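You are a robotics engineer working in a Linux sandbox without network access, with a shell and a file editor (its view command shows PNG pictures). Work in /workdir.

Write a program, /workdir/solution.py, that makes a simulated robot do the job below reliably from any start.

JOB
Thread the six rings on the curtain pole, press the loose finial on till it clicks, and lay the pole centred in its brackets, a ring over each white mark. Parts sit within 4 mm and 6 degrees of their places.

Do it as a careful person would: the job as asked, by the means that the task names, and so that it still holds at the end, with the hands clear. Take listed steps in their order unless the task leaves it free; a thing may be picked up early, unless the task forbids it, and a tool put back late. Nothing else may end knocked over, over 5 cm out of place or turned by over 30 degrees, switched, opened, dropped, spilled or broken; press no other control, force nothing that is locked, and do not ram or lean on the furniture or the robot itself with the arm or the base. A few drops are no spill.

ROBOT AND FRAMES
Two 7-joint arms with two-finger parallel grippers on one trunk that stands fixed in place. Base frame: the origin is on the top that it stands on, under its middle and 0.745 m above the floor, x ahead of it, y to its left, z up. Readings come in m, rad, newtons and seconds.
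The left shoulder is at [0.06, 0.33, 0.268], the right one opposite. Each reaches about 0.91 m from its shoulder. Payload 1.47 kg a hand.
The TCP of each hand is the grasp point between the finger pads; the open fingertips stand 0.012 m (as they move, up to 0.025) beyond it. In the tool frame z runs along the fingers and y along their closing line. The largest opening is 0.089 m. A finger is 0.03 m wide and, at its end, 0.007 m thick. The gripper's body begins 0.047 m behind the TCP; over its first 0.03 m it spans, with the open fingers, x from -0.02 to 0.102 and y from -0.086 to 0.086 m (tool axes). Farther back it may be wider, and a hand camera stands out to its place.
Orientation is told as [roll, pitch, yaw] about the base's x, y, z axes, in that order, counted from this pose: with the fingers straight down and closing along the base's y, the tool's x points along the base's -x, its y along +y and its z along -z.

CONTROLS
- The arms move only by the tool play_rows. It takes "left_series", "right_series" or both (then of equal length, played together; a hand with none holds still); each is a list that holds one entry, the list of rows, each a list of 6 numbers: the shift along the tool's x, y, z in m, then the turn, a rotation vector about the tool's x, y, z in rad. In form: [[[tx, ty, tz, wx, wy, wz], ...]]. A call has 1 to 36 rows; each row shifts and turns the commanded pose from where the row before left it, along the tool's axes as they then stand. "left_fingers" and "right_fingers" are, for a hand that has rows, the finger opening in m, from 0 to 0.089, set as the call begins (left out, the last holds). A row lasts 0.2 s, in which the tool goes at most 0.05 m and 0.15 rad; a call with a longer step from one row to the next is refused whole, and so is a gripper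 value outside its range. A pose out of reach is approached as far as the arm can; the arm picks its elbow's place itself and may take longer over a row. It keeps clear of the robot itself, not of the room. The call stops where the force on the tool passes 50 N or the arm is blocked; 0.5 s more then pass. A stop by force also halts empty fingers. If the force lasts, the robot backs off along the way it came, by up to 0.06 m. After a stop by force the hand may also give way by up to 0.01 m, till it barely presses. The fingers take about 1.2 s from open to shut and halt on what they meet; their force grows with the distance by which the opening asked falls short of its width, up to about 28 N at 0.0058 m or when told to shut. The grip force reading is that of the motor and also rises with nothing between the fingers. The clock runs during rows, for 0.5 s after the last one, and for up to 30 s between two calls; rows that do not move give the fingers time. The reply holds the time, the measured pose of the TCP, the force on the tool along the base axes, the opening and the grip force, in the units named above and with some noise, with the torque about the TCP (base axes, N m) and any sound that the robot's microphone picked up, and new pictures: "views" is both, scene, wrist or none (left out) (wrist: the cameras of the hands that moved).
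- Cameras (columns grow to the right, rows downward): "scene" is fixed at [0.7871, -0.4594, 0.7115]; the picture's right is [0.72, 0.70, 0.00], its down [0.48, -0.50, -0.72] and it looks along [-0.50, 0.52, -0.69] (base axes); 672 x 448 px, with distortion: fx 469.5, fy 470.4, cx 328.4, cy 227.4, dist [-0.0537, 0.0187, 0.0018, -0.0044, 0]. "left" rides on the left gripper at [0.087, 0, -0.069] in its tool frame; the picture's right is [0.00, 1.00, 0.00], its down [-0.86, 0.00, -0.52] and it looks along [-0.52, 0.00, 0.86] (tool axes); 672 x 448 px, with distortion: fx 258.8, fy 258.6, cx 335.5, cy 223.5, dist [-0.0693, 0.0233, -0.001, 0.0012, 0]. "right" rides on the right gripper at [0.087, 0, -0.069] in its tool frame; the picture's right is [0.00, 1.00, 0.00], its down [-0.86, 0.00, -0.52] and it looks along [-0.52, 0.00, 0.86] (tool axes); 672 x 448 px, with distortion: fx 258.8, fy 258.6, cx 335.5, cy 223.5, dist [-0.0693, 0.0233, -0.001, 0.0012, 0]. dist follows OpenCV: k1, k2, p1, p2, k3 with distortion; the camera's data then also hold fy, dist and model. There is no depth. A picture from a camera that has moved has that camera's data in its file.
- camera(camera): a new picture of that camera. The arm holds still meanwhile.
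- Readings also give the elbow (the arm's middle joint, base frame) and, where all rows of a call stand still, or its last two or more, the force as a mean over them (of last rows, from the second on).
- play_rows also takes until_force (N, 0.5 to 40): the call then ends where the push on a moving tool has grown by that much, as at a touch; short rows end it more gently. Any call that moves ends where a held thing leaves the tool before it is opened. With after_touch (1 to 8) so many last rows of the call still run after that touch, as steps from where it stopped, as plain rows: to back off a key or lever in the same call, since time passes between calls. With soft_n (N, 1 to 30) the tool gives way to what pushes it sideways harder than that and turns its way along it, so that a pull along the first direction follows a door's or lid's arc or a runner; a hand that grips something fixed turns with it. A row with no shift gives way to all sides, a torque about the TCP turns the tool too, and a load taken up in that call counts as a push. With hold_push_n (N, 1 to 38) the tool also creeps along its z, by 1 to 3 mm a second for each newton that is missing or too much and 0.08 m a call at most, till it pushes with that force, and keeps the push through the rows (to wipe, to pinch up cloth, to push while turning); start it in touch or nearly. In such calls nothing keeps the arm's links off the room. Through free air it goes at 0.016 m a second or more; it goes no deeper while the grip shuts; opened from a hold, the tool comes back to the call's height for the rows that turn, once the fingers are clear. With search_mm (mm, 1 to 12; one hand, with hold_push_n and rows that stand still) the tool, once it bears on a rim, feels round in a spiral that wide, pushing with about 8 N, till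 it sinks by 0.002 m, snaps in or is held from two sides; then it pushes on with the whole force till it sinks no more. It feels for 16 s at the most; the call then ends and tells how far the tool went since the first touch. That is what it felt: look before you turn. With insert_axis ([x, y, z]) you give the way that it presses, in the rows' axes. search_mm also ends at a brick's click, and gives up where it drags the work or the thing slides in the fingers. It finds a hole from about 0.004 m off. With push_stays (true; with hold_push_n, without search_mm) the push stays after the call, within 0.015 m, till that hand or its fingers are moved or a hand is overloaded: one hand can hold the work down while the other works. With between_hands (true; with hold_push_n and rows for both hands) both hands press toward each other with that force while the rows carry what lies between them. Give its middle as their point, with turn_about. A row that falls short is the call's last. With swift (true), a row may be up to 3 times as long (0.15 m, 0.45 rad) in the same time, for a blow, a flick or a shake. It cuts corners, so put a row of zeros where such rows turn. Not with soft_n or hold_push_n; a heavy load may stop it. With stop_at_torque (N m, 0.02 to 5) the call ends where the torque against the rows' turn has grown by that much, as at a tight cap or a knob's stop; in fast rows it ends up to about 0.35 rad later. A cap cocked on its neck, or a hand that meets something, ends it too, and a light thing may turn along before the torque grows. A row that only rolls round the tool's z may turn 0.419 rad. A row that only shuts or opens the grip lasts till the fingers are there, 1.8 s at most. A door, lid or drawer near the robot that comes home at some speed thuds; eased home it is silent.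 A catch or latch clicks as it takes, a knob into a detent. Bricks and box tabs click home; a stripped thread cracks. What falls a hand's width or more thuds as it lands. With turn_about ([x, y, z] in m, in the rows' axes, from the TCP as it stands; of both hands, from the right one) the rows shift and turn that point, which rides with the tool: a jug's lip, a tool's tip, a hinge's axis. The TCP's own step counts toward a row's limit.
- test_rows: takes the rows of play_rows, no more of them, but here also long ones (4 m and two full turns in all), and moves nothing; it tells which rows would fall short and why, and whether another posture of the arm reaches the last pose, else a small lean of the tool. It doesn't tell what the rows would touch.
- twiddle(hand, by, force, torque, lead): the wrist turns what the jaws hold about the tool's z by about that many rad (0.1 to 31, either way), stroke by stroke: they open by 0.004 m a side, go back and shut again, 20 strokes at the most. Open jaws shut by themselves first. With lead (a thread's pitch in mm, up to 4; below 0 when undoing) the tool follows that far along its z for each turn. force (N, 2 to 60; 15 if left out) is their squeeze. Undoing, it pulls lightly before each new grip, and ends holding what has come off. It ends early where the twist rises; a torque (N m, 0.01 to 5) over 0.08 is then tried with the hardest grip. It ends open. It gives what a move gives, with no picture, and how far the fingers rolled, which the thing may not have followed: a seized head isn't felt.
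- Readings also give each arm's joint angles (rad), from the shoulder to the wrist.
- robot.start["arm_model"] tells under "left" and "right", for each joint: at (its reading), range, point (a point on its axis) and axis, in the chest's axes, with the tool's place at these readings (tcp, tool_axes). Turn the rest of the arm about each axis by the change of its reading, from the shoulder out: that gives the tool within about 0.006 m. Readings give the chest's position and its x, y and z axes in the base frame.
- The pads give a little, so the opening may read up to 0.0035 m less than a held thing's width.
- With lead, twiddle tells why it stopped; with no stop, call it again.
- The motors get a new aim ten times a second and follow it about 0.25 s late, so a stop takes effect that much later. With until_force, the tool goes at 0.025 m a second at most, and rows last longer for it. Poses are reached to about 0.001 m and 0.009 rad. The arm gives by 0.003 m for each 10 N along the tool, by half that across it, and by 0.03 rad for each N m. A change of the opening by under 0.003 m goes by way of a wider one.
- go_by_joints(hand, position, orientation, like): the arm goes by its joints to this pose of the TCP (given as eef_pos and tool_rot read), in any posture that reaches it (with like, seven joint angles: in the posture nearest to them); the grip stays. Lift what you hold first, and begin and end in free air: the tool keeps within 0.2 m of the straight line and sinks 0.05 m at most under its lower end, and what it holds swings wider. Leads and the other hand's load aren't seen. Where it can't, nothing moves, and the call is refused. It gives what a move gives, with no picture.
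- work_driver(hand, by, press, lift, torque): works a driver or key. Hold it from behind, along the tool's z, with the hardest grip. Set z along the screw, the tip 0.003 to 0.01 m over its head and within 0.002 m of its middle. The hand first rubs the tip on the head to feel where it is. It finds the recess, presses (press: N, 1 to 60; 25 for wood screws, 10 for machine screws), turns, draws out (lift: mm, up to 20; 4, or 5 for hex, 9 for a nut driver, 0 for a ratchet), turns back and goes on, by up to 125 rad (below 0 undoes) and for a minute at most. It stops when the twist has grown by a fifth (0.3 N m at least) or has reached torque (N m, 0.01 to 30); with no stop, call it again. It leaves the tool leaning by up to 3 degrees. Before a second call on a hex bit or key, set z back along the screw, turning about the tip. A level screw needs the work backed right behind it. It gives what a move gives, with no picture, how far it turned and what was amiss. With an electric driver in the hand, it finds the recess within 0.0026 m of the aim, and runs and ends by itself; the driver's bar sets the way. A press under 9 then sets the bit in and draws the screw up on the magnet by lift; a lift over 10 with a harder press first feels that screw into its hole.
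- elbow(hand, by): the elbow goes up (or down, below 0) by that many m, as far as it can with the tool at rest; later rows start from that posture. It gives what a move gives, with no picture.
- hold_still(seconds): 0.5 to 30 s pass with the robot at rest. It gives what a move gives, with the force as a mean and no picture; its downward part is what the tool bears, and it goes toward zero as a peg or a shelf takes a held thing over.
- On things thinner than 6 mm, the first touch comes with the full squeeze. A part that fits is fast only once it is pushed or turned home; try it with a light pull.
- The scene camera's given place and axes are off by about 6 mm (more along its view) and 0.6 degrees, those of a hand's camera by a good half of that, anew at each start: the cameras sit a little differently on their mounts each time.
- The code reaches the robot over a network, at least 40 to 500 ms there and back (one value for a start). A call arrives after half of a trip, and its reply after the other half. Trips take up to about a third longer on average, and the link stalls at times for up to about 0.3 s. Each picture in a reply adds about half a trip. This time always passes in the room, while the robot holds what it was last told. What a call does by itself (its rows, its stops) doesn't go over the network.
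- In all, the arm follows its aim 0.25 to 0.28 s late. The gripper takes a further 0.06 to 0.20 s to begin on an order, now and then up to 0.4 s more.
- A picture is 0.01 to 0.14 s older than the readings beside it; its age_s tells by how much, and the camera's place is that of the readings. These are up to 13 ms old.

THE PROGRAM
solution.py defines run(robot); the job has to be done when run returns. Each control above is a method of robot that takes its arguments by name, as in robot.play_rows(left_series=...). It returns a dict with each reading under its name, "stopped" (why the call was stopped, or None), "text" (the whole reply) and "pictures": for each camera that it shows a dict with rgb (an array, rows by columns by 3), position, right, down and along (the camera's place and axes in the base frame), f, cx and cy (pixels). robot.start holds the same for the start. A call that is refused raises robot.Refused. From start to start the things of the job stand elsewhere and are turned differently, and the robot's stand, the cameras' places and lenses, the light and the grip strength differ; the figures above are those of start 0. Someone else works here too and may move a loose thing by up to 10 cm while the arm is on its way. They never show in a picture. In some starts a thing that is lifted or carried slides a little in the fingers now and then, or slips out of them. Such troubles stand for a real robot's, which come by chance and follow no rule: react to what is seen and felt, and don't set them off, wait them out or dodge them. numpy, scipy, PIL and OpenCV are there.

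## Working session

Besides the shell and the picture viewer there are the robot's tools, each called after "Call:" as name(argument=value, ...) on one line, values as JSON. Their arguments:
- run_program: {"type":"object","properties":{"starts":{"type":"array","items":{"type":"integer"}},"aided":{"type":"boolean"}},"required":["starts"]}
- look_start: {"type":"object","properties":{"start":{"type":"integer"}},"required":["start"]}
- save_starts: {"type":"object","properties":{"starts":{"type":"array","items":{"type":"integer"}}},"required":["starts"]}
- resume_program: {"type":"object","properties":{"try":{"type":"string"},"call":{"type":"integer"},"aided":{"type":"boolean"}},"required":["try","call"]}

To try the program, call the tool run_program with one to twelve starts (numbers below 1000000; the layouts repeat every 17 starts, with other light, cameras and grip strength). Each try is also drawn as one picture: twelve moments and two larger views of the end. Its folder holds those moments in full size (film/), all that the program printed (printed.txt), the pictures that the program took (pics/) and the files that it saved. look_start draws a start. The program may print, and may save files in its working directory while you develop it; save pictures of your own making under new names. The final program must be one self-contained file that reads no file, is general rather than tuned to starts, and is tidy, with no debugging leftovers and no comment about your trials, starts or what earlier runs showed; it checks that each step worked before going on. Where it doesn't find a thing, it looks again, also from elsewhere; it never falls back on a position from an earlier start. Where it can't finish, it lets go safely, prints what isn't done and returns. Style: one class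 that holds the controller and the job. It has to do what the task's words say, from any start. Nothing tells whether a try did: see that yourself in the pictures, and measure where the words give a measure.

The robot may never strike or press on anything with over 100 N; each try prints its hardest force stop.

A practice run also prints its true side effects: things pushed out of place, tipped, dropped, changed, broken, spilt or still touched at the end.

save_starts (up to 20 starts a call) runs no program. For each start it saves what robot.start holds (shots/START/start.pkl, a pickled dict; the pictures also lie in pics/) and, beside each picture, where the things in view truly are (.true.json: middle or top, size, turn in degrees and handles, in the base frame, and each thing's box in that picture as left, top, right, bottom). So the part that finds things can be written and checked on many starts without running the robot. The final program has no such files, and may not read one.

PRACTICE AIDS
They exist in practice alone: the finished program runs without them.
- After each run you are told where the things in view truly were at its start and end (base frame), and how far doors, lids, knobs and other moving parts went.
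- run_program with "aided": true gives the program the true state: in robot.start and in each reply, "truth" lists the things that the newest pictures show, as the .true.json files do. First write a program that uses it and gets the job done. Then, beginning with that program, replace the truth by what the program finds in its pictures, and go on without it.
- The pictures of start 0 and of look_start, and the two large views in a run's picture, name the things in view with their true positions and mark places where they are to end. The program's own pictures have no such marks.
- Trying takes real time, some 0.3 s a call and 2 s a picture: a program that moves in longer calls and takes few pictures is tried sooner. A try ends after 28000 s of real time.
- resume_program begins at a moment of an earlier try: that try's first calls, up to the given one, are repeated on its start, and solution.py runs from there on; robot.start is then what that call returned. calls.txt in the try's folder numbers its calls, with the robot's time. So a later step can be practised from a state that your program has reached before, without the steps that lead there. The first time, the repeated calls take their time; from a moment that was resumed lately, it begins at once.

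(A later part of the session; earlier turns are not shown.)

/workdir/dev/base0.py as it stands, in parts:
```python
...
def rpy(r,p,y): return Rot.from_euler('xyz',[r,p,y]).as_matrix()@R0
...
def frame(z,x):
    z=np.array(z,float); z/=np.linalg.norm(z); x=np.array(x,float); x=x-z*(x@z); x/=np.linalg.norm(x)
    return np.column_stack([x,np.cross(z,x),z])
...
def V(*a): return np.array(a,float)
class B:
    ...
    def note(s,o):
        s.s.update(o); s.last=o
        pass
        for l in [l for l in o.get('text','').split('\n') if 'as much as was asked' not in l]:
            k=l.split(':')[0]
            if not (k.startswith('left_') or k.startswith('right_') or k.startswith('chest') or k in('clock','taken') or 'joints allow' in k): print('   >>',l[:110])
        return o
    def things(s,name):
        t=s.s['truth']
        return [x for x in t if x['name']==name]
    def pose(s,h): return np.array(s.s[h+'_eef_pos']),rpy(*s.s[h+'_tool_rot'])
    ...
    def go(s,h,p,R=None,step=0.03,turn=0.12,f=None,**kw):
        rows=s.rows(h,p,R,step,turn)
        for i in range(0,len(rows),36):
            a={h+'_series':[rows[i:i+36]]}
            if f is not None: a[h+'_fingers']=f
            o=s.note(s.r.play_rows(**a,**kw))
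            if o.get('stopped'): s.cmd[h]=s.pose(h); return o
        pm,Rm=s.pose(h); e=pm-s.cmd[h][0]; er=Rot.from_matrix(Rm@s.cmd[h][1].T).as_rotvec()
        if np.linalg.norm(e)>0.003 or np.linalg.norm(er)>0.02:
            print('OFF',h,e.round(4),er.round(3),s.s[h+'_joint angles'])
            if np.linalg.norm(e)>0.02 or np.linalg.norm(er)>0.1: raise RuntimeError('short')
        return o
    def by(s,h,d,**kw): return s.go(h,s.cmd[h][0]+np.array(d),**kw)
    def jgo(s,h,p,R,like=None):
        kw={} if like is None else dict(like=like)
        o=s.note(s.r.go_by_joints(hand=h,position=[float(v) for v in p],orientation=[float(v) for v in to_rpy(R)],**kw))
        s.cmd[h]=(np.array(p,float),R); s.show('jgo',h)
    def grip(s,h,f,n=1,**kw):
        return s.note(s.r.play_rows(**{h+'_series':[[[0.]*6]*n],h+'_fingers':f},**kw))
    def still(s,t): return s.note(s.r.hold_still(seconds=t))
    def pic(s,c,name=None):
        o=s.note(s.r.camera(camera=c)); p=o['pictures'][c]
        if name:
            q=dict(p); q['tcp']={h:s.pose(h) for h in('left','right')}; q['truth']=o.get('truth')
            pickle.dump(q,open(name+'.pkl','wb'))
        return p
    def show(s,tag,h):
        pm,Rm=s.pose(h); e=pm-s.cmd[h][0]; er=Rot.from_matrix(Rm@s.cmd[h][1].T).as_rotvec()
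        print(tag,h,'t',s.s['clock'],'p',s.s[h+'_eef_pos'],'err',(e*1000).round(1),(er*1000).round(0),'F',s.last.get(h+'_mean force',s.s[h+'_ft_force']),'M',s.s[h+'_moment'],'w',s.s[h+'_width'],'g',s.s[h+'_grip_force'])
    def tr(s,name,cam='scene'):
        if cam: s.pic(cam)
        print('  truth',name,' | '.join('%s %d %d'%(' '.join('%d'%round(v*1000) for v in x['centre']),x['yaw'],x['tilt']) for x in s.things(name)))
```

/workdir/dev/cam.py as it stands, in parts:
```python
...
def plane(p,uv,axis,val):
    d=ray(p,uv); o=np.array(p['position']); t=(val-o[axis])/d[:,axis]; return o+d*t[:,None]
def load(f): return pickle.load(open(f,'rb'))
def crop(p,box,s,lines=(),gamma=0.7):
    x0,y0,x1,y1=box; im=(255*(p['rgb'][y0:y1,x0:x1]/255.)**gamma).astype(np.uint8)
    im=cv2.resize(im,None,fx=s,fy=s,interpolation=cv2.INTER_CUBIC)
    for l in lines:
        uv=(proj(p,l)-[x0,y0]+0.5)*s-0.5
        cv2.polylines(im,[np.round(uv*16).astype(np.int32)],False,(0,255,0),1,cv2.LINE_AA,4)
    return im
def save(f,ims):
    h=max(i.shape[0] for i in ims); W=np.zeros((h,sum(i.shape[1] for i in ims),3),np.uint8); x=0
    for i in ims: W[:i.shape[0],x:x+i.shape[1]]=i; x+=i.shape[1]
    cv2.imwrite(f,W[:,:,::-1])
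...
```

```bash
cd /workdir; cat > dev/e5.py <<'EOF'
def run(robot):
    b=B(robot)
    H=frame([0,1,0],[0,0,1])
    b.cmd[Rr]=(V(0.415,-0.16,0.15),H)
    G3=Rot.from_rotvec([0,0,np.pi]).as_matrix()@frame([0,-0.5,-0.866],[0,-1,0]); pl=V(0.415,0.19,0.15)-0.008*G3[:,2]; b.cmd[L]=(pl,G3)
    for dx,dz in [(-0.007,0.0),(-0.0055,0.0),(-0.0045,0.0),(-0.0035,0.0),(-0.0025,0.0),(-0.0015,0.0),(-0.0005,0.0),(0.0005,0.0),(-0.0025,0.002),(-0.0025,-0.002)]:
        b.go(Rr,V(0.415+dx,-0.145,0.15+dz),H,step=0.01)
        o=b.go(Rr,V(0.415+dx,-0.131,0.15+dz),H,step=0.001,until_force=2)
        print(dx,dz,'p',b.s['right_eef_pos'],bool(o['stopped']),'L',b.s['left_eef_pos'],'FL',b.s['left_ft_force'],'ML',b.s['left_moment'])
        if o['stopped']: b.cmd[L]=b.pose(L)
        b.go(Rr,V(0.415+dx,-0.145,0.15+dz),H,step=0.005)
        b.go(L,pl,G3)
    b.pic(Rr); b.tr('loose finial',None); b.tr('curtain pole',None)
    b.go(Rr,V(0.4125,-0.145,0.15),H,step=0.01)
    for i in range(22):
        o=b.by(Rr,[0,0.002,0],step=0.002)
        print(b.s['right_eef_pos'][1],b.s['left_eef_pos'][1],b.s['right_ft_force'][1],b.s['right_width'],end=' ; ')
        if 'click' in o['text'] or abs(b.s['right_ft_force'][1])>30: break
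    b.pic(Rr,'pressed'); b.tr('loose finial',None); b.tr('curtain pole',None)
EOF
cat dev/base0.py dev/e5.py > solution.py
```

```text
(no output)
```

Call:
resume_program(try="008_start12", call=34, aided=true)

```text
start 12: the program ran to its end; ended at 166 s after 65 calls; force stops 0; side effects: cp pole is still touched; cp finial is still touched; picture: runs/010_start12/film.png
truly, at the start (base frame, m): curtain pole middle [0.481, -0.109, 0.037], turned 180.0 degrees; curtain ring middle [0.5, 0.24, 0.034], turned 0.0 degrees; curtain ring middle [0.458, 0.24, 0.034], turned 0.0 degrees; curtain ring middle [0.416, 0.24, 0.034], turned 0.0 degrees; curtain ring middle [0.374, 0.24, 0.034], turned 0.0 degrees; curtain ring middle [0.332, 0.24, 0.034], turned 0.0 degrees; curtain ring middle [0.29, 0.24, 0.034], turned 0.0 degrees; loose finial middle [0.353, -0.439, 0.037], turned -96.0 degrees; curtain batten middle [0.345, -0.09, 0.049], turned 90.0 degrees; blue work board middle [0.395, -0.09, 0.018], turned 90.0 degrees
truly, at the end (base frame, m): curtain pole middle [0.416, 0.149, 0.148], turned 5.0 degrees; curtain ring middle [0.415, 0.167, 0.145], turned 91.0 degrees; curtain ring middle [0.416, 0.125, 0.144], turned 91.0 degrees; curtain ring middle [0.417, 0.083, 0.144], turned 91.0 degrees; curtain ring middle [0.417, 0.041, 0.143], turned 91.0 degrees; curtain ring middle [0.417, -0.001, 0.143], turned 90.0 degrees; curtain ring middle [0.419, -0.043, 0.142], turned 89.0 degrees; loose finial middle [0.418, -0.094, 0.146], turned -7.0 degrees; blue work board middle [0.395, -0.09, 0.018], turned 90.0 degrees; curtain batten middle [0.345, -0.09, 0.049], turned 90.0 degrees
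 0.1876 -2.5 0.0329 ; -0.1374 0.1879 -3.2 0.0329 ; OFF right [ 0.0019 -0.0027  0.    ] [-0.003  0.003 -0.009] [-0.904, 0.483, 0.757, 2.478, 1.276, 1.326, -2.77]
-0.1357 0.1893 -5.3 0.0329 ; OFF right [ 0.0018 -0.0046  0.0003] [-0.003  0.002 -0.008] [-0.906, 0.48, 0.759, 2.478, 1.278, 1.326, -2.77]
-0.1356 0.1895 -6.5 0.0329 ; OFF right [ 0.0015 -0.0052 -0.0004] [-0.004  0.002 -0.011] [-0.902, 0.48, 0.761, 2.482, 1.285, 1.321, -2.773]
-0.1342 0.1907 -8.2 0.0329 ; OFF right [ 0.0027 -0.006  -0.0009] [-0.006  0.002 -0.014] [-0.899, 0.483, 0.761, 2.478, 1.288, 1.316, -2.773]
-0.133 0.1918 -11.2 0.0329 ; OFF right [ 0.003  -0.0072 -0.0006] [-0.006  0.002 -0.016] [-0.899, 0.48, 0.763, 2.482, 1.293, 1.314, -2.773]
-0.1322 0.1926 -11.7 0.0329 ; OFF right [ 0.0036 -0.0082 -0.0007] [-0.006  0.002 -0.017] [-0.897, 0.48, 0.764, 2.482, 1.299, 1.312, -2.775]
-0.1312 0.1934 -13.2 0.0329 ; OFF right [ 0.0018 -0.0076 -0.0009] [-0.004  0.004 -0.013] [-0.892, 0.485, 0.766, 2.482, 1.299, 1.311, -2.777]
-0.1286 0.1926 -10.5 0.0325 ; OFF right [ 0.0006 -0.004  -0.0009] [-0.001  0.005 -0.   ] [-0.88, 0.492, 0.771, 2.478, 1.3, 1.306, -2.775]
-0.123 0.19 -6.5 0.0322 ; OFF right [ 0.0011 -0.0049 -0.0004] [-0.002  0.006 -0.002] [-0.878, 0.492, 0.773, 2.478, 1.304, 1.304, -2.775]
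-0.1219 0.1907 -8.3 0.0322 ; OFF right [ 0.0013 -0.0054 -0.0007] [-0.002  0.005 -0.001] [-0.876, 0.492, 0.775, 2.478, 1.307, 1.3, -2.777]
-0.1204 0.1917 -10.5 0.0322 ; OFF right [ 0.0009 -0.0062 -0.001 ] [-0.002  0.004 -0.004] [-0.873, 0.492, 0.777, 2.48, 1.312, 1.299, -2.779]
-0.1192 0.1927 -11.9 0.0322 ; OFF right [ 0.0011 -0.0075 -0.0012] [-0.003  0.004 -0.   ] [-0.871, 0.494, 0.777, 2.478, 1.312, 1.295, -2.779]
-0.1185 0.1932 -12.5 0.0322 ; OFF right [ 0.0016 -0.0082 -0.0013] [-0.003  0.004 -0.   ] [-0.869, 0.494, 0.778, 2.478, 1.316, 1.293, -2.777]
-0.1172 0.1939 -14.9 0.0322 ; OFF right [ 0.0023 -0.0088 -0.0012] [-0.005  0.005 -0.002] [-0.866, 0.496, 0.78, 2.477, 1.319, 1.29, -2.779]
-0.1158 0.195 -15.1 0.0322 ; OFF right [ 0.0029 -0.0096 -0.0014] [-0.005  0.004 -0.003] [-0.862, 0.494, 0.782, 2.477, 1.325, 1.286, -2.779]
-0.1146 0.1958 -16.8 0.0322 ; OFF right [ 0.0033 -0.0102 -0.0022] [-0.005  0.005 -0.005] [-0.859, 0.499, 0.782, 2.475, 1.33, 1.281, -2.782]
-0.1132 0.1963 -17.6 0.0322 ; OFF right [ 0.0041 -0.0107 -0.0025] [-0.005  0.005 -0.007] [-0.855, 0.501, 0.784, 2.475, 1.335, 1.278, -2.782]
-0.1117 0.1965 -18.3 0.0325 ;   truth loose finial 418 -94 146 -7 90
  truth curtain pole 416 149 148 5 91
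```

```bash
cd /workdir; head -16 runs/010_start12/printed.txt | cut -c1-170; python3 -c "
import sys; sys.path.insert(0,'dev')
from cam import *
p=load('runs/010_start12/pressed.pkl')
save('tmp/a.png',[crop(p,(270,170,410,370),3)])"
```

```text
-0.007 0.0 p [0.4088, -0.1397, 0.15] True L [0.4138, 0.1858, 0.1582] FL [-0.2, 0.1, -2.1] ML [0.09, 0.01, 0.03]
-0.0055 0.0 p [0.4087, -0.139, 0.1493] True L [0.415, 0.1863, 0.1566] FL [0.4, -0.1, -1.6] ML [0.01, 0.03, 0.01]
-0.0045 0.0 p [0.4104, -0.1387, 0.1502] True L [0.415, 0.1865, 0.1571] FL [0.2, -0.1, -2.0] ML [0.11, -0.01, 0.03]
-0.0035 0.0 p [0.4119, -0.1311, 0.1505] False L [0.4144, 0.1864, 0.1568] FL [-0.3, 0.6, -2.6] ML [0.22, 0.01, -0.25]
-0.0025 0.0 p [0.4131, -0.1376, 0.1509] True L [0.4144, 0.1874, 0.1574] FL [0.6, -0.6, -2.0] ML [0.06, 0.01, 0.01]
-0.0015 0.0 p [0.4131, -0.1386, 0.1495] True L [0.415, 0.1869, 0.1567] FL [-0.1, 0.5, -1.3] ML [0.06, -0.01, -0.02]
-0.0005 0.0 p [0.4138, -0.1313, 0.1501] False L [0.4152, 0.1859, 0.1559] FL [-0.5, -1.0, -1.2] ML [0.13, -0.04, -0.09]
0.0005 0.0 p [0.4152, -0.132, 0.1506] False L [0.4152, 0.186, 0.1559] FL [0.0, 0.3, -0.9] ML [0.04, -0.01, -0.02]
-0.0025 0.002 p [0.4121, -0.1379, 0.152] True L [0.4149, 0.1874, 0.1562] FL [-1.0, 0.1, -2.1] ML [0.1, -0.02, 0.0]
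-0.0025 -0.002 p [0.4122, -0.1386, 0.1479] True L [0.4153, 0.1869, 0.1563] FL [-1.3, 0.7, -1.4] ML [0.1, 0.0, -0.02]
  truth loose finial 413 -124 146 -1 90
  truth curtain pole 416 139 150 0 90
-0.1434 0.1864 -0.2 0.0329 ; -0.1408 0.1863 0.3 0.0329 ; -0.1399 0.1864 0.0 0.0329 ; -0.1378 0.1876 -2.5 0.0329 ; -0.1374 0.1879 -3.2 0.0329 ; OFF right [ 0.0019 -0.0027 
-0.1357 0.1893 -5.3 0.0329 ; OFF right [ 0.0018 -0.0046  0.0003] [-0.003  0.002 -0.008] [-0.906, 0.48, 0.759, 2.478, 1.278, 1.326, -2.77]
-0.1356 0.1895 -6.5 0.0329 ; OFF right [ 0.0015 -0.0052 -0.0004] [-0.004  0.002 -0.011] [-0.902, 0.48, 0.761, 2.482, 1.285, 1.321, -2.773]
-0.1342 0.1907 -8.2 0.0329 ; OFF right [ 0.0027 -0.006  -0.0009] [-0.006  0.002 -0.014] [-0.899, 0.483, 0.761, 2.478, 1.288, 1.316, -2.773]
```

View /workdir/tmp/a.png

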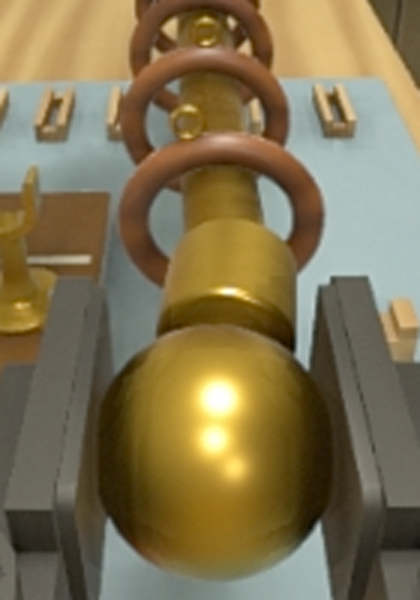

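```bash
cd /workdir; sed -i "s/if np.linalg.norm(e)>0.003 or np.linalg.norm(er)>0.02:/if np.linalg.norm(e)>0.02 or np.linalg.norm(er)>0.05:/" dev/base0.py; cat > dev/e5.py <<'EOF'
def run(robot):
    b=B(robot)
    H=frame([0,1,0],[0,0,1])
    b.cmd[Rr]=(V(0.415,-0.16,0.15),H)
    G3=Rot.from_rotvec([0,0,np.pi]).as_matrix()@frame([0,-0.5,-0.866],[0,-1,0]); pl=V(0.415,0.19,0.15)-0.008*G3[:,2]; b.cmd[L]=(pl,G3)
    b.go(Rr,V(0.413,-0.145,0.151),H,step=0.01)
    for i in range(30):
        o=b.by(Rr,[0,0.002,0],step=0.002)
        print('%.1f/%.1f'%(1000*(b.s['left_eef_pos'][1]-b.s['right_eef_pos'][1]),b.s['right_ft_force'][1]),end=' ')
        if 'click' in o['text'] or abs(b.s['right_ft_force'][1])>35: break
    b.pic(Rr,'pressed'); b.tr('loose finial',None); b.tr('curtain pole',None)
    b.show('',L); b.show('',Rr)
    b.cmd[Rr]=b.pose(Rr)
EOF
cat dev/base0.py dev/e5.py > solution.py
```

```text
(no output)
```

Call:
resume_program(try="008_start12", call=34, aided=true)

```text
start 12: the program ran to its end; ended at 115 s after 32 calls; force stops 0; side effects: cp pole is still touched; cp finial is still touched; picture: runs/011_start12/film.png
truly, at the start (base frame, m): curtain pole middle [0.481, -0.109, 0.037], turned 180.0 degrees; curtain ring middle [0.5, 0.24, 0.034], turned 0.0 degrees; curtain ring middle [0.458, 0.24, 0.034], turned 0.0 degrees; curtain ring middle [0.416, 0.24, 0.034], turned 0.0 degrees; curtain ring middle [0.374, 0.24, 0.034], turned 0.0 degrees; curtain ring middle [0.332, 0.24, 0.034], turned 0.0 degrees; curtain ring middle [0.29, 0.24, 0.034], turned 0.0 degrees; loose finial middle [0.353, -0.439, 0.037], turned -96.0 degrees; curtain batten middle [0.345, -0.09, 0.049], turned 90.0 degrees; blue work board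 middle [0.395, -0.09, 0.018], turned 90.0 degrees
truly, at the end (base frame, m): curtain pole middle [0.414, 0.151, 0.149], turned 4.0 degrees; curtain ring middle [0.413, 0.169, 0.146], turned 91.0 degrees; curtain ring middle [0.414, 0.127, 0.145], turned 91.0 degrees; curtain ring middle [0.414, 0.085, 0.145], turned 91.0 degrees; curtain ring middle [0.415, 0.043, 0.145], turned 91.0 degrees; curtain ring middle [0.415, 0.001, 0.144], turned 91.0 degrees; curtain ring middle [0.416, -0.041, 0.144], turned 90.0 degrees; loose finial middle [0.418, -0.088, 0.147], turned 1.0 degrees; blue work board middle [0.395, -0.09, 0.018], turned 90.0 degrees; curtain batten middle [0.345, -0.09, 0.049], turned 90.0 degrees
326.6/-0.9 325.1/-0.5 323.7/0.4 321.7/-0.5 320.8/-0.3 317.9/0.3 315.8/0.4 314.6/-0.5 312.0/-0.9 309.8/0.8 309.0/-0.4    >> heard: snap
307.7/-2.3 307.6/-4.0 307.5/-5.0 307.4/-6.6 307.3/-10.1 307.4/-10.0 307.3/-12.1 307.3/-12.8 307.2/-15.1 306.8/-17.8 306.9/-18.7 307.0/-19.7 306.8/-21.2 306.6/-23.7 305.3/-22.8 303.2/-23.0 300.9/-23.7 299.2/-24.3 297.5/-23.8   truth loose finial 418 -88 147 1 90
  truth curtain pole 414 151 149 4 90
 left t 114.4 p [0.4126, 0.1981, 0.1558] err [-2.4 12.1 -1.1] [ 5.  6. 19.] F [-0.7, 24.1, -1.3] M [0.05, 0.02, 0.04] w 0.0155 g 27.8
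 right t 114.4 p [0.4181, -0.0994, 0.1486] err [  5.1 -14.4  -2.4] [-11.  -1. -22.] F [0.9, -23.8, -0.1] M [-0.04, -0.04, -0.06] w 0.0326 g 27.9
```

```bash
cd /workdir; grep -c snap runs/010_start12/printed.txt; grep -n "heard" runs/010_start12/printed.txt | cut -c1-120; grep -n "" runs/011_start12/calls.txt | sed -n '44,49p'
cat > dev/e6.py <<'EOF'
def Rz(a): return Rot.from_rotvec([0,0,a]).as_matrix()
def Ry(a): return Rot.from_rotvec([0,a,0]).as_matrix()
def run(robot):
    b=B(robot); bx,by=0.345,-0.09
    G=frame([0,-0.5,-0.866],[0,-1,0]); G3=Rz(np.pi)@G
    b.cmd[L]=(V(0.415,0.19,0.15)-0.008*G3[:,2],G3)
    b.grip(Rr,0.06); b.by(Rr,[0,-0.1,0]); b.jgo(Rr,[0.3,-0.5,0.25],rpy(0,0,180*D))
    b.go(L,V(bx+0.05,by,0.15)-0.008*(Rz(90*D)@G)[:,2],Rz(90*D)@G,step=0.02,turn=0.08)
    b.go(L,V(bx,by-0.07,0.15)-0.008*G[:,2],G,step=0.02,turn=0.08)
    b.tr('curtain pole'); b.tr('curtain ring',None)
    b.by(L,[0,0,-0.06],step=0.01)
    for i in range(10):
        b.by(L,[0,0,-0.002]); b.still(0.5); print(b.s['left_eef_pos'][2],b.s['left_mean force'][2],end=' ; ')
        if b.s['left_mean force'][2]>0: break
    b.grip(L,0.03); b.go(L,b.cmd[L][0]-0.08*G[:,2]); b.tr('curtain pole'); b.tr('curtain ring',None); b.tr('loose finial',None)
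    b.go(L,[bx,by+0.1,0.25],rpy(0,0,180*D))
    b.go(L,[bx+0.02,by+0.1,0.16],f=0.089); b.pic(L,'laid_a')
    b.go(L,[bx-0.04,by+0.1,0.22],rpy(0,-30*D,180*D)); b.pic(L,'laid_b')
    b.go(L,[bx-0.04,by+0.1,0.22],rpy(0,30*D,180*D)); b.pic(L,'laid_c')
    b.go(L,[bx,by+0.1,0.25],rpy(0,0,180*D))
EOF
cat dev/base0.py dev/e6.py > solution.py
```

```text
0
44:44 90.5 s play_rows
45:45 91.7 s play_rows
46:46 92.8 s play_rows
47:47 93.9 s play_rows
48:48 95.1 s play_rows
49:49 96.2 s play_rows
```

Call:
resume_program(try="011_start12", call=47, aided=true)

```text
start 12: the program ran to its end; ended at 145 s after 34 calls; force stops 0; side effects: none; picture: runs/012_start12/film.png
truly, at the start (base frame, m): curtain pole middle [0.481, -0.109, 0.037], turned 180.0 degrees; curtain ring middle [0.5, 0.24, 0.034], turned 0.0 degrees; curtain ring middle [0.458, 0.24, 0.034], turned 0.0 degrees; curtain ring middle [0.416, 0.24, 0.034], turned 0.0 degrees; curtain ring middle [0.374, 0.24, 0.034], turned 0.0 degrees; curtain ring middle [0.332, 0.24, 0.034], turned 0.0 degrees; curtain ring middle [0.29, 0.24, 0.034], turned 0.0 degrees; loose finial middle [0.353, -0.439, 0.037], turned -96.0 degrees; curtain batten middle [0.345, -0.09, 0.049], turned 90.0 degrees; blue work board middle [0.395, -0.09, 0.018], turned 90.0 degrees
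truly, at the end (base frame, m): curtain pole middle [0.344, -0.109, 0.075], turned 180.0 degrees; curtain ring middle [0.345, -0.127, 0.071], turned -90.0 degrees; curtain ring middle [0.345, -0.085, 0.071], turned -90.0 degrees; curtain ring middle [0.345, -0.043, 0.071], turned -90.0 degrees; curtain ring middle [0.345, -0.001, 0.071], turned -90.0 degrees; curtain ring middle [0.345, 0.042, 0.071], turned -90.0 degrees; curtain ring middle [0.346, 0.084, 0.071], turned -89.0 degrees; loose finial middle [0.344, 0.13, 0.075], turned 180.0 degrees; curtain batten middle [0.345, -0.09, 0.049], turned 90.0 degrees; blue work board middle [0.395, -0.09, 0.018], turned 90.0 degrees
   >> heard: snap
jgo right t 99.7 p [0.2993, -0.4997, 0.2502] err [-0.7  0.3  0.2] [-2. -2.  1.] F [-0.6, 0.6, -0.2] M [0.01, -0.01, 0.02] w 0.0605 g 0.0
  truth curtain pole 344 -110 150 -178 90
  truth curtain ring 344 -127 147 -90 179 | 344 -85 147 -90 179 | 344 -43 147 -90 179 | 344 -1 147 -90 179 | 344 41 146 -90 179 | 344 83 146 -89 178
0.0949 -1.52 ; 0.093 -1.07 ; 0.0911 -2.21 ; 0.0887 -2.0 ; 0.0863 -2.32 ; 0.0849 -2.26 ; 0.0826 -2.09 ; 0.0816 2.71 ;   truth curtain pole 344 -109 75 180 90
  truth curtain ring 345 -127 71 -90 180 | 345 -85 71 -90 180 | 345 -43 71 -90 180 | 345 -1 71 -90 180 | 345 42 71 -90 180 | 346 84 71 -89 178
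  truth loose finial 344 130 75 180 90
```

```bash
cd /workdir; python3 -c "
import sys; sys.path.insert(0,'dev')
from cam import *
d='runs/012_start12/'
a=[load(d+n+'.pkl') for n in ('laid_a','laid_b','laid_c')]
W=np.vstack([a[0]['rgb'][40:300],a[1]['rgb'][0:260],a[2]['rgb'][100:360]])
save('tmp/a.png',[cv2.resize(W,None,fx=1.5,fy=1.5,interpolation=cv2.INTER_CUBIC)])
"; tail -1 runs/012_start12/calls.txt
```

```text
81 144.7 s play_rows
```

View /workdir/tmp/a.png

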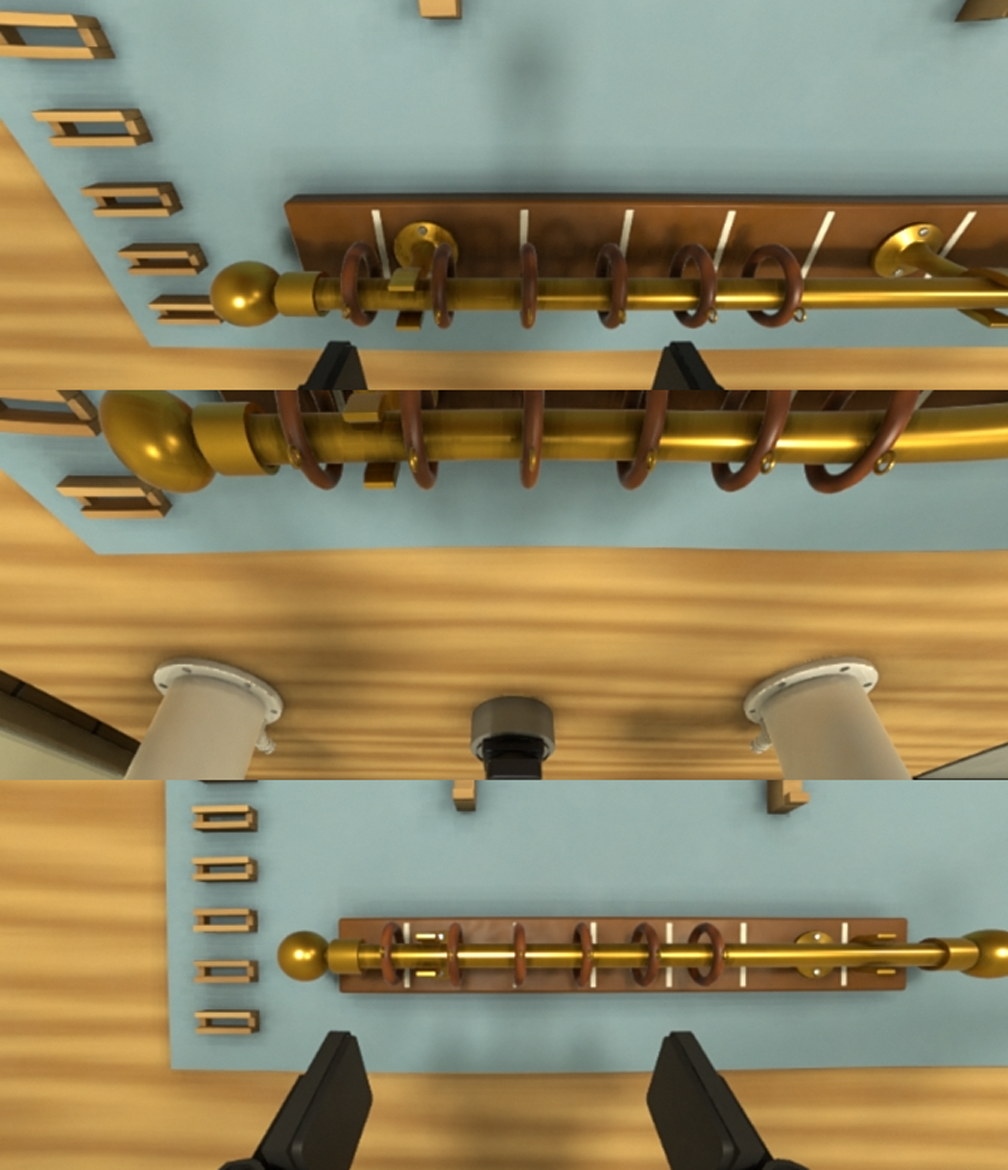

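```bash
cd /workdir; cat > dev/e7.py <<'EOF'
def Rz(a): return Rot.from_rotvec([0,0,a]).as_matrix()
def Ry(a): return Rot.from_rotvec([0,a,0]).as_matrix()
def run(robot):
    b=B(robot); bx,by=0.345,-0.09
    b.cmd[L]=(V(bx,by+0.1,0.25),rpy(0,0,180*D))
    def arc(c,R,a0,a1,d):
        rows=[]; n=int(np.ceil(abs(a1-a0)/0.1))
        for a in np.linspace(a0,a1,n+1)[1:]:
            Q=Ry(a)@R; rows+=b.rows(L,c-d*Q[:,2],Q,n=1)
        b.note(robot.play_rows(left_series=[rows]))
    R=rpy(0,0,90*D); c=V(bx,by-0.085,0.075)
    b.go(L,c+[0,0,0.06],R,f=0.03); b.go(L,c+[0,0,0.012]); A=54*D
    arc(c,R,0,-A,0.012)
    for k in range(3):
        b.grip(L,0); b.show('g',L); arc(c,R,-A,A,0.012); b.show('r',L); b.grip(L,0.03)
        arc(c,R,A,-A if k<2 else 0,0.012)
        b.tr('curtain ring'); b.tr('curtain pole',None)
    b.go(L,c+[0,0,0.08]); b.go(L,c+[0,0,0.08],rpy(0,0,180*D),f=0.024)
    ys=sorted(x['centre'][1] for x in b.things('curtain ring'))
    for y,t,mode in [(ys[0],by-0.125,'cage'),(ys[1],by-0.09,'grip'),(ys[2],by-0.03,'cage'),(ys[3],by+0.03,'grip')]:
        p=V(bx+0.029,y,0.085)
        b.go(L,p+[0,0,0.05],f=0.024); b.go(L,p)
        if mode=='cage':
            b.grip(L,0.009); b.go(L,[p[0],t,p[2]],step=0.008); b.grip(L,0.006)
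        else:
            b.grip(L,0.0); b.by(L,[0,0,0.003]); b.go(L,[p[0],t,p[2]+0.003],step=0.008); b.by(L,[0,0,-0.003])
        b.show(mode,L); b.grip(L,0.02); b.by(L,[0,0,0.05]); b.tr('curtain ring');b.tr('curtain pole',None)
    b.go(L,[bx+0.03,by,0.17],f=0.089); b.pic(L,'rolled')
EOF
cat dev/base0.py dev/e7.py > solution.py
```

```text
(no output)
```

Call:
resume_program(try="012_start12", call=81, aided=true)

```text
start 12: the program ran to its end; ended at 238 s after 56 calls; force stops 0; side effects: none; picture: runs/013_start12/film.png
truly, at the start (base frame, m): curtain pole middle [0.481, -0.109, 0.037], turned 180.0 degrees; curtain ring middle [0.5, 0.24, 0.034], turned 0.0 degrees; curtain ring middle [0.458, 0.24, 0.034], turned 0.0 degrees; curtain ring middle [0.416, 0.24, 0.034], turned 0.0 degrees; curtain ring middle [0.374, 0.24, 0.034], turned 0.0 degrees; curtain ring middle [0.332, 0.24, 0.034], turned 0.0 degrees; curtain ring middle [0.29, 0.24, 0.034], turned 0.0 degrees; loose finial middle [0.353, -0.439, 0.037], turned -96.0 degrees; curtain batten middle [0.345, -0.09, 0.049], turned 90.0 degrees; blue work board middle [0.395, -0.09, 0.018], turned 90.0 degrees
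truly, at the end (base frame, m): curtain pole middle [0.342, -0.105, 0.075], turned 0.0 degrees; curtain ring middle [0.341, -0.202, 0.064], turned -121.0 degrees; curtain ring middle [0.343, -0.178, 0.064], turned -91.0 degrees; curtain ring middle [0.342, -0.12, 0.064], turned -82.0 degrees; curtain ring middle [0.344, -0.057, 0.065], turned -90.0 degrees; curtain ring middle [0.344, 0.045, 0.065], turned -91.0 degrees; curtain ring middle [0.344, 0.087, 0.064], turned -90.0 degrees; loose finial middle [0.344, 0.133, 0.075], turned -1.0 degrees; curtain batten middle [0.343, -0.09, 0.049], turned 90.0 degrees; blue work board middle [0.395, -0.09, 0.018], turned 90.0 degrees
[1.009, 0.6, -0.005, 1.628, 0.07, 0.946, 0.96]
OFF left [-0.0033  0.0025 -0.0048] [-0.002  0.065 -0.002] [1.007, 0.606, -0.005, 1.628, 0.07, 0.942, 0.96]
grip left t 210.4 p [0.3707, -0.1775, 0.0802] err [-3.3  2.5 -4.8] [-2. 65. -2.] F [0.0, 0.1, -0.6] M [0.03, 0.01, 0.03] w 0.007 g 27.8
OFF left [-0.0013  0.0018 -0.0059] [ 0.     0.065 -0.002] [1.004, 0.545, -0.003, 1.578, 0.065, 1.054, 0.967]
  truth curtain ring 340 -200 64 -126 10 | 343 -177 64 -91 25 | 343 -39 65 -92 30 | 344 4 65 -92 30 | 344 46 65 -92 31 | 344 87 64 -90 25
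  truth curtain pole 342 -105 75 0 90
OFF left [-0.0021  0.0024 -0.0046] [-0.003  0.063 -0.001] [0.922, 0.185, -0.079, 2.103, 0.082, 0.895, 0.789]
OFF left [-0.0047  0.002  -0.0046] [ 0.     0.064 -0.002] [0.916, 0.272, -0.066, 2.149, 0.096, 0.766, 0.78]
OFF left [-0.0046  0.0025 -0.0045] [ 0.     0.064 -0.002] [0.974, 0.452, -0.028, 1.876, 0.086, 0.853, 0.888]
   >> stopped in row 1 (left hand): the held thing left the tool; the commanded pose is now the measured one
cage left t 221.9 p [0.3707, -0.1174, 0.0805] err [-3.3  2.6 -4.5] [-2. 61.  2.] F [1.1, 0.26, -0.12] M [0.0, 0.02, 0.02] w 0.009 g 1.5
OFF left [-0.0009  0.0026 -0.0043] [-0.002  0.061  0.002] [0.969, 0.377, -0.03, 1.829, 0.073, 0.969, 0.899]
  truth curtain ring 341 -202 64 -121 0 | 343 -178 64 -91 30 | 342 -120 64 -82 0 | 343 3 65 -92 34 | 344 45 65 -91 36 | 344 87 64 -90 30
  truth curtain pole 342 -105 75 0 90
OFF left [-0.0002  0.0043 -0.0051] [-0.004  0.061  0.002] [0.857, 0.093, -0.079, 2.224, 0.068, 0.867, 0.735]
OFF left [-0.003   0.002  -0.0049] [-0.002  0.061 -0.   ] [0.855, 0.19, -0.065, 2.265, 0.086, 0.73, 0.726]
OFF left [-0.0033  0.002  -0.005 ] [-0.002  0.061  0.002] [0.855, 0.183, -0.065, 2.265, 0.084, 0.738, 0.728]
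OFF left [-0.0036  0.0028 -0.0042] [-0.     0.061  0.002] [0.904, 0.311, -0.026, 2.08, 0.079, 0.792, 0.822]
OFF left [-0.0032  0.0031 -0.0041] [-0.002  0.061  0.002] [0.902, 0.316, -0.026, 2.082, 0.08, 0.784, 0.822]
grip left t 233.4 p [0.3708, -0.0569, 0.0809] err [-3.2  3.1 -4.1] [-2. 61.  2.] F [0.0, 0.5, -0.1] M [-0.01, 0.0, 0.0] w 0.0071 g 27.9
OFF left [ 0.0006  0.0023 -0.0038] [-0.002  0.061  0.002] [0.895, 0.237, -0.026, 2.03, 0.068, 0.915, 0.829]
  truth curtain ring 341 -202 64 -121 0 | 343 -178 64 -91 30 | 342 -120 64 -82 0 | 344 -57 65 -90 40 | 344 45 65 -91 36 | 344 87 64 -90 30
  truth curtain pole 342 -105 75 0 90
OFF left [ 0.0022  0.003  -0.0041] [-0.002  0.061  0.002] [0.913, 0.265, -0.012, 1.883, 0.061, 1.031, 0.871]
```

```bash
cd /workdir; grep -v '^OFF' runs/013_start12/printed.txt | head -22 | cut -c1-175; python3 -c "
import sys; sys.path.insert(0,'dev')
from cam import *
a=load('runs/013_start12/rolled.pkl')
save('tmp/a.png',[crop(a,(130,130,560,250),3)])"
```

```text
   >> left hand out of reach, approached as far as the arm can: row 7 (row 7: the arm would meet the other arm; shor
g left t 152.8 p [0.3382, -0.1746, 0.0854] err [2.9 0.4 3.3] [ -0. 370.   0.] F [0.12, -0.1, 0.14] M [-0.03, -0.01, -0.03] w 0.0158 g 27.5
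   >> left hand out of reach, approached as far as the arm can: row 17 (row 17: the arm is stretched; short by 0.002
r left t 156.9 p [0.3538, -0.1723, 0.0818] err [-0.9  2.7 -0.3] [-2. 46.  0.] F [1.5, 0.6, 1.4] M [-0.07, 0.01, -0.02] w 0.0158 g 28.0
   >> left hand out of reach, approached as far as the arm can: row 17 (row 17: the arm would meet the other arm; sh
  truth curtain ring 345 -125 70 -90 118 | 345 -83 70 -90 118 | 345 -40 70 -90 124 | 345 2 70 -90 123 | 345 44 70 -90 124 | 346 86 70 -90 118
  truth curtain pole 343 -107 75 180 90
g left t 164.3 p [0.3362, -0.1731, 0.0852] err [0.9 1.9 3.1] [ -3. 352.  -4.] F [0.95, 0.34, 0.67] M [0.36, -0.03, 0.18] w 0.0155 g 27.4
   >> left hand out of reach, approached as far as the arm can: row 17 (row 17: the arm is stretched; short by 0.002
r left t 168.4 p [0.3515, -0.1726, 0.0815] err [-3.2  2.4 -0.6] [-3. 63. -2.] F [2.2, -1.9, 2.2] M [-0.05, -0.01, -0.08] w 0.0155 g 28.5
   >> left hand out of reach, approached as far as the arm can: row 17 (row 17: the arm would meet the other arm; sh
  truth curtain ring 345 -124 67 -93 74 | 346 -82 67 -91 78 | 347 -40 67 -92 85 | 347 2 67 -92 84 | 348 45 67 -91 85 | 348 87 67 -90 78
  truth curtain pole 341 -106 75 -1 90
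g left t 176.0 p [0.335, -0.1725, 0.0834] err [-0.3  2.5  1.3] [  1. 347.  -5.] F [1.08, 0.32, 0.8] M [-0.19, -0.03, -0.13] w 0.0154 g 28.1
   >> left hand out of reach, approached as far as the arm can: row 17 (row 17: the arm is stretched; short by 0.002
r left t 180.2 p [0.3511, -0.1711, 0.0805] err [-3.6  3.9 -1.6] [-4. 63. -4.] F [0.6, 1.1, 1.9] M [-0.01, 0.02, 0.06] w 0.0154 g 28.0
  truth curtain ring 343 -122 64 -93 22 | 343 -80 64 -91 24 | 344 -38 65 -92 30 | 344 4 65 -92 30 | 345 46 65 -92 31 | 345 88 65 -90 24
  truth curtain pole 342 -105 75 -1 90
cage left t 198.0 p [0.3705, -0.2114, 0.0817] err [-3.5  3.6 -3.3] [-2. 64.  0.] F [0.2, 0.07, -0.02] M [0.02, 0.02, -0.02] w 0.0066 g 1.9
  truth curtain ring 340 -200 64 -126 11 | 343 -81 64 -91 25 | 343 -39 65 -92 30 | 344 4 65 -92 30 | 344 45 65 -92 31 | 344 87 64 -90 25
  truth curtain pole 342 -105 75 0 90
grip left t 210.4 p [0.3707, -0.1775, 0.0802] err [-3.3  2.5 -4.8] [-2. 65. -2.] F [0.0, 0.1, -0.6] M [0.03, 0.01, 0.03] w 0.007 g 27.8
```

View /workdir/tmp/a.png

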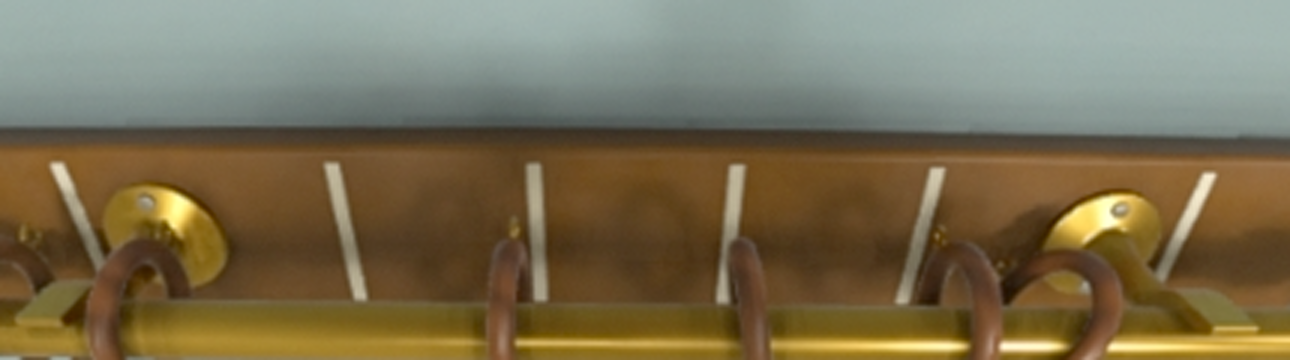

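```bash
cd /workdir
python3 -c "
import sys; sys.path.insert(0,'dev')
from cam import *
for s,uv in [(0,(527,186)),(9,(1277-672,776-448)),(11,(1338-672,1228-896)),(2,(643,705-448)),(16,(614,1187-896)),(1,(1246-672,257))]:
    p=load(f'shots/{s}/start.pkl')['pictures']['scene']; print(s,plane(p,[uv],2,0).round(3))
p=load('shots/16/start.pkl')['pictures']['scene']; print(plane(p,[(42,194),(468,113),(3,400)],2,0).round(3))
p=load('shots/9/start.pkl')['pictures']['scene']; print(plane(p,[(48,177),(468,123),(2,420)],2,0).round(3))
"
cat > dev/e8.py <<'EOF'
def run(robot):
    b=B(robot)
    bat=np.array(b.things('curtain batten')[0]['centre']); bx,by=bat[:2]
    fin=np.array(b.things('loose finial')[0]['centre'])
    for h,p in ((Rr,[0.33,-0.5,0.28]),(L,[0.36,0.3,0.28])):
        b.jgo(h,p,rpy(0,0,180*D),like=[0,0,0,2.1,0,1.2,0]); b.pic(h,h+'_park')
    def cam(h,c,yaw,pitch,name):
        R=rpy(0,pitch*D,yaw*D); b.go(h,V(*c)-R@V(0.087,0,-0.069),R,step=0.045,turn=0.14); b.pic(h,h+'_'+name)
    for h in (Rr,L):
        cam(h,(bx+0.05,by,0.30),180,0,'A')
        cam(h,(bx+0.01,by-0.12,0.23),90,0,'B')
        cam(h,(bx+0.02,by+(0.08 if h==L else -0.08),0.23),180,25,'D')
        cam(h,(bx+0.01,by+0.12,0.23),270,0,'C')
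        cam(h,(bx+0.20,by,0.32),180,0,'pole')
        if h==Rr:
            cam(h,(fin[0]+0.03,fin[1],0.24),180,0,'fin1'); cam(h,(fin[0]+0.08,fin[1]+0.03,0.2),180,0,'fin2')
            b.go(h,[0.33,-0.5,0.28])
    cam(L,(bx+0.05,by+0.37,0.2),270,0,'rack1')
    cam(L,(bx+0.19,by+0.33,0.2),180,0,'rack2')
EOF
sed -i "s/s.cmd\[h\]=(np.array(p,float),R); s.show('jgo',h)/s.cmd[h]=(np.array(p,float),R)/" dev/base0.py; cat dev/base0.py dev/e8.py > solution.py
```

```text
0 [[ 0.519  0.519 -0.   ]]
9 [[0.567 0.436 0.   ]]
11 [[0.564 0.442 0.   ]]
2 [[0.619 0.494 0.   ]]
16 [[0.594 0.594 0.   ]]
1 [[0.611 0.555 0.   ]]
[[-0.178 -0.691  0.   ]
 [-0.302  0.679 -0.   ]
 [ 0.526 -0.692  0.   ]]
[[-0.215 -0.825  0.   ]
 [-0.283  0.448  0.   ]
 [ 0.565 -0.771  0.   ]]
```

Call:
run_program(starts=[14,10,0,15], aided=true)

```text
start 14: the program ran to its end; ended at 55 s after 33 calls; force stops 0; side effects: none; picture: runs/014_start14/film.png
truly, at the start (base frame, m): curtain pole middle [0.431, -0.159, 0.037], turned 180.0 degrees; curtain ring middle [0.45, 0.19, 0.034], turned 0.0 degrees; curtain ring middle [0.408, 0.19, 0.034], turned 0.0 degrees; curtain ring middle [0.366, 0.19, 0.034], turned 0.0 degrees; curtain ring middle [0.324, 0.19, 0.034], turned 0.0 degrees; curtain ring middle [0.282, 0.19, 0.034], turned 0.0 degrees; curtain ring middle [0.24, 0.19, 0.034], turned 0.0 degrees; loose finial middle [0.408, -0.508, 0.037], turned -85.0 degrees; curtain batten middle [0.295, -0.14, 0.049], turned 90.0 degrees; blue work board middle [0.345, -0.14, 0.018], turned 90.0 degrees
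truly, at the end (base frame, m): curtain pole middle [0.431, -0.159, 0.037], turned 180.0 degrees; curtain ring middle [0.45, 0.19, 0.034], turned 0.0 degrees; curtain ring middle [0.408, 0.19, 0.034], turned 0.0 degrees; curtain ring middle [0.366, 0.19, 0.034], turned 0.0 degrees; curtain ring middle [0.324, 0.19, 0.034], turned 0.0 degrees; curtain ring middle [0.282, 0.19, 0.034], turned 0.0 degrees; curtain ring middle [0.24, 0.19, 0.034], turned 0.0 degrees; loose finial middle [0.408, -0.508, 0.037], turned -85.0 degrees; blue work board middle [0.345, -0.14, 0.018], turned 90.0 degrees; curtain batten middle [0.295, -0.14, 0.049], turned 90.0 degrees

start 10: the program ran to its end; ended at 67 s after 33 calls; force stops 0; side effects: none; picture: runs/014_start10/film.png
truly, at the start (base frame, m): curtain pole middle [0.481, -0.159, 0.037], turned 180.0 degrees; curtain ring middle [0.5, 0.19, 0.034], turned 0.0 degrees; curtain ring middle [0.458, 0.19, 0.034], turned 0.0 degrees; curtain ring middle [0.416, 0.19, 0.034], turned 0.0 degrees; curtain ring middle [0.374, 0.19, 0.034], turned 0.0 degrees; curtain ring middle [0.332, 0.19, 0.034], turned 0.0 degrees; curtain ring middle [0.29, 0.19, 0.034], turned 0.0 degrees; loose finial middle [0.401, -0.561, 0.015], turned 13.0 degrees; curtain batten middle [0.345, -0.14, 0.049], turned 90.0 degrees; blue work board middle [0.395, -0.14, 0.018], turned 90.0 degrees
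truly, at the end (base frame, m): curtain pole middle [0.481, -0.159, 0.037], turned 180.0 degrees; curtain ring middle [0.5, 0.19, 0.034], turned 0.0 degrees; curtain ring middle [0.458, 0.19, 0.034], turned 0.0 degrees; curtain ring middle [0.416, 0.19, 0.034], turned 0.0 degrees; curtain ring middle [0.374, 0.19, 0.034], turned 0.0 degrees; curtain ring middle [0.332, 0.19, 0.034], turned 0.0 degrees; curtain ring middle [0.29, 0.19, 0.034], turned 0.0 degrees; loose finial middle [0.401, -0.561, 0.015], turned 13.0 degrees; blue work board middle [0.395, -0.14, 0.018], turned 90.0 degrees; curtain batten middle [0.345, -0.14, 0.049], turned 90.0 degrees

start 0: the program ran to its end; ended at 56 s after 33 calls; force stops 0; side effects: none; picture: runs/014_start0/film.png
truly, at the start (base frame, m): curtain pole middle [0.431, -0.109, 0.037], turned 180.0 degrees; curtain ring middle [0.45, 0.24, 0.034], turned 0.0 degrees; curtain ring middle [0.408, 0.24, 0.034], turned 0.0 degrees; curtain ring middle [0.366, 0.24, 0.034], turned 0.0 degrees; curtain ring middle [0.324, 0.24, 0.034], turned 0.0 degrees; curtain ring middle [0.282, 0.24, 0.034], turned 0.0 degrees; curtain ring middle [0.24, 0.24, 0.034], turned 0.0 degrees; loose finial middle [0.21, -0.149, 0.037], turned 146.0 degrees; blue work board middle [0.345, -0.09, 0.018], turned 90.0 degrees; curtain batten middle [0.295, -0.09, 0.049], turned 90.0 degrees
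truly, at the end (base frame, m): curtain pole middle [0.431, -0.109, 0.037], turned 180.0 degrees; curtain ring middle [0.45, 0.24, 0.034], turned 0.0 degrees; curtain ring middle [0.408, 0.24, 0.034], turned 0.0 degrees; curtain ring middle [0.366, 0.24, 0.034], turned 0.0 degrees; curtain ring middle [0.324, 0.24, 0.034], turned 0.0 degrees; curtain ring middle [0.282, 0.24, 0.034], turned 0.0 degrees; curtain ring middle [0.24, 0.24, 0.034], turned 0.0 degrees; loose finial middle [0.178, -0.003, 0.015], turned 11.0 degrees; blue work board middle [0.345, -0.09, 0.018], turned 90.0 degrees; curtain batten middle [0.295, -0.09, 0.049], turned 90.0 degrees
   >> the left forearm leant on something, up to 63 N
   >> hardest press of base, trunk or arm so far: 62 N
   >> stops so far: 1
   >> stopped in row 8 (left hand): the arm was blocked (forearm on something outside); the commanded pose is now th

start 15: the program ran to its end; ended at 53 s after 33 calls; force stops 0; side effects: none; picture: runs/014_start15/film.png
truly, at the start (base frame, m): curtain pole middle [0.531, -0.159, 0.037], turned 180.0 degrees; curtain ring middle [0.55, 0.19, 0.034], turned 0.0 degrees; curtain ring middle [0.508, 0.19, 0.034], turned 0.0 degrees; curtain ring middle [0.466, 0.19, 0.034], turned 0.0 degrees; curtain ring middle [0.424, 0.19, 0.034], turned 0.0 degrees; curtain ring middle [0.382, 0.19, 0.034], turned 0.0 degrees; curtain ring middle [0.34, 0.19, 0.034], turned 0.0 degrees; loose finial middle [0.412, -0.602, 0.028], turned 13.0 degrees; curtain batten middle [0.395, -0.14, 0.049], turned 90.0 degrees; blue work board middle [0.445, -0.14, 0.018], turned 90.0 degrees
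truly, at the end (base frame, m): curtain pole middle [0.531, -0.159, 0.037], turned 180.0 degrees; curtain ring middle [0.55, 0.19, 0.034], turned 0.0 degrees; curtain ring middle [0.508, 0.19, 0.034], turned 0.0 degrees; curtain ring middle [0.466, 0.19, 0.034], turned 0.0 degrees; curtain ring middle [0.424, 0.19, 0.034], turned 0.0 degrees; curtain ring middle [0.382, 0.19, 0.034], turned 0.0 degrees; curtain ring middle [0.34, 0.19, 0.034], turned 0.0 degrees; loose finial middle [0.412, -0.602, 0.028], turned 13.0 degrees; blue work board middle [0.445, -0.14, 0.018], turned 90.0 degrees; curtain batten middle [0.395, -0.14, 0.049], turned 90.0 degrees
```

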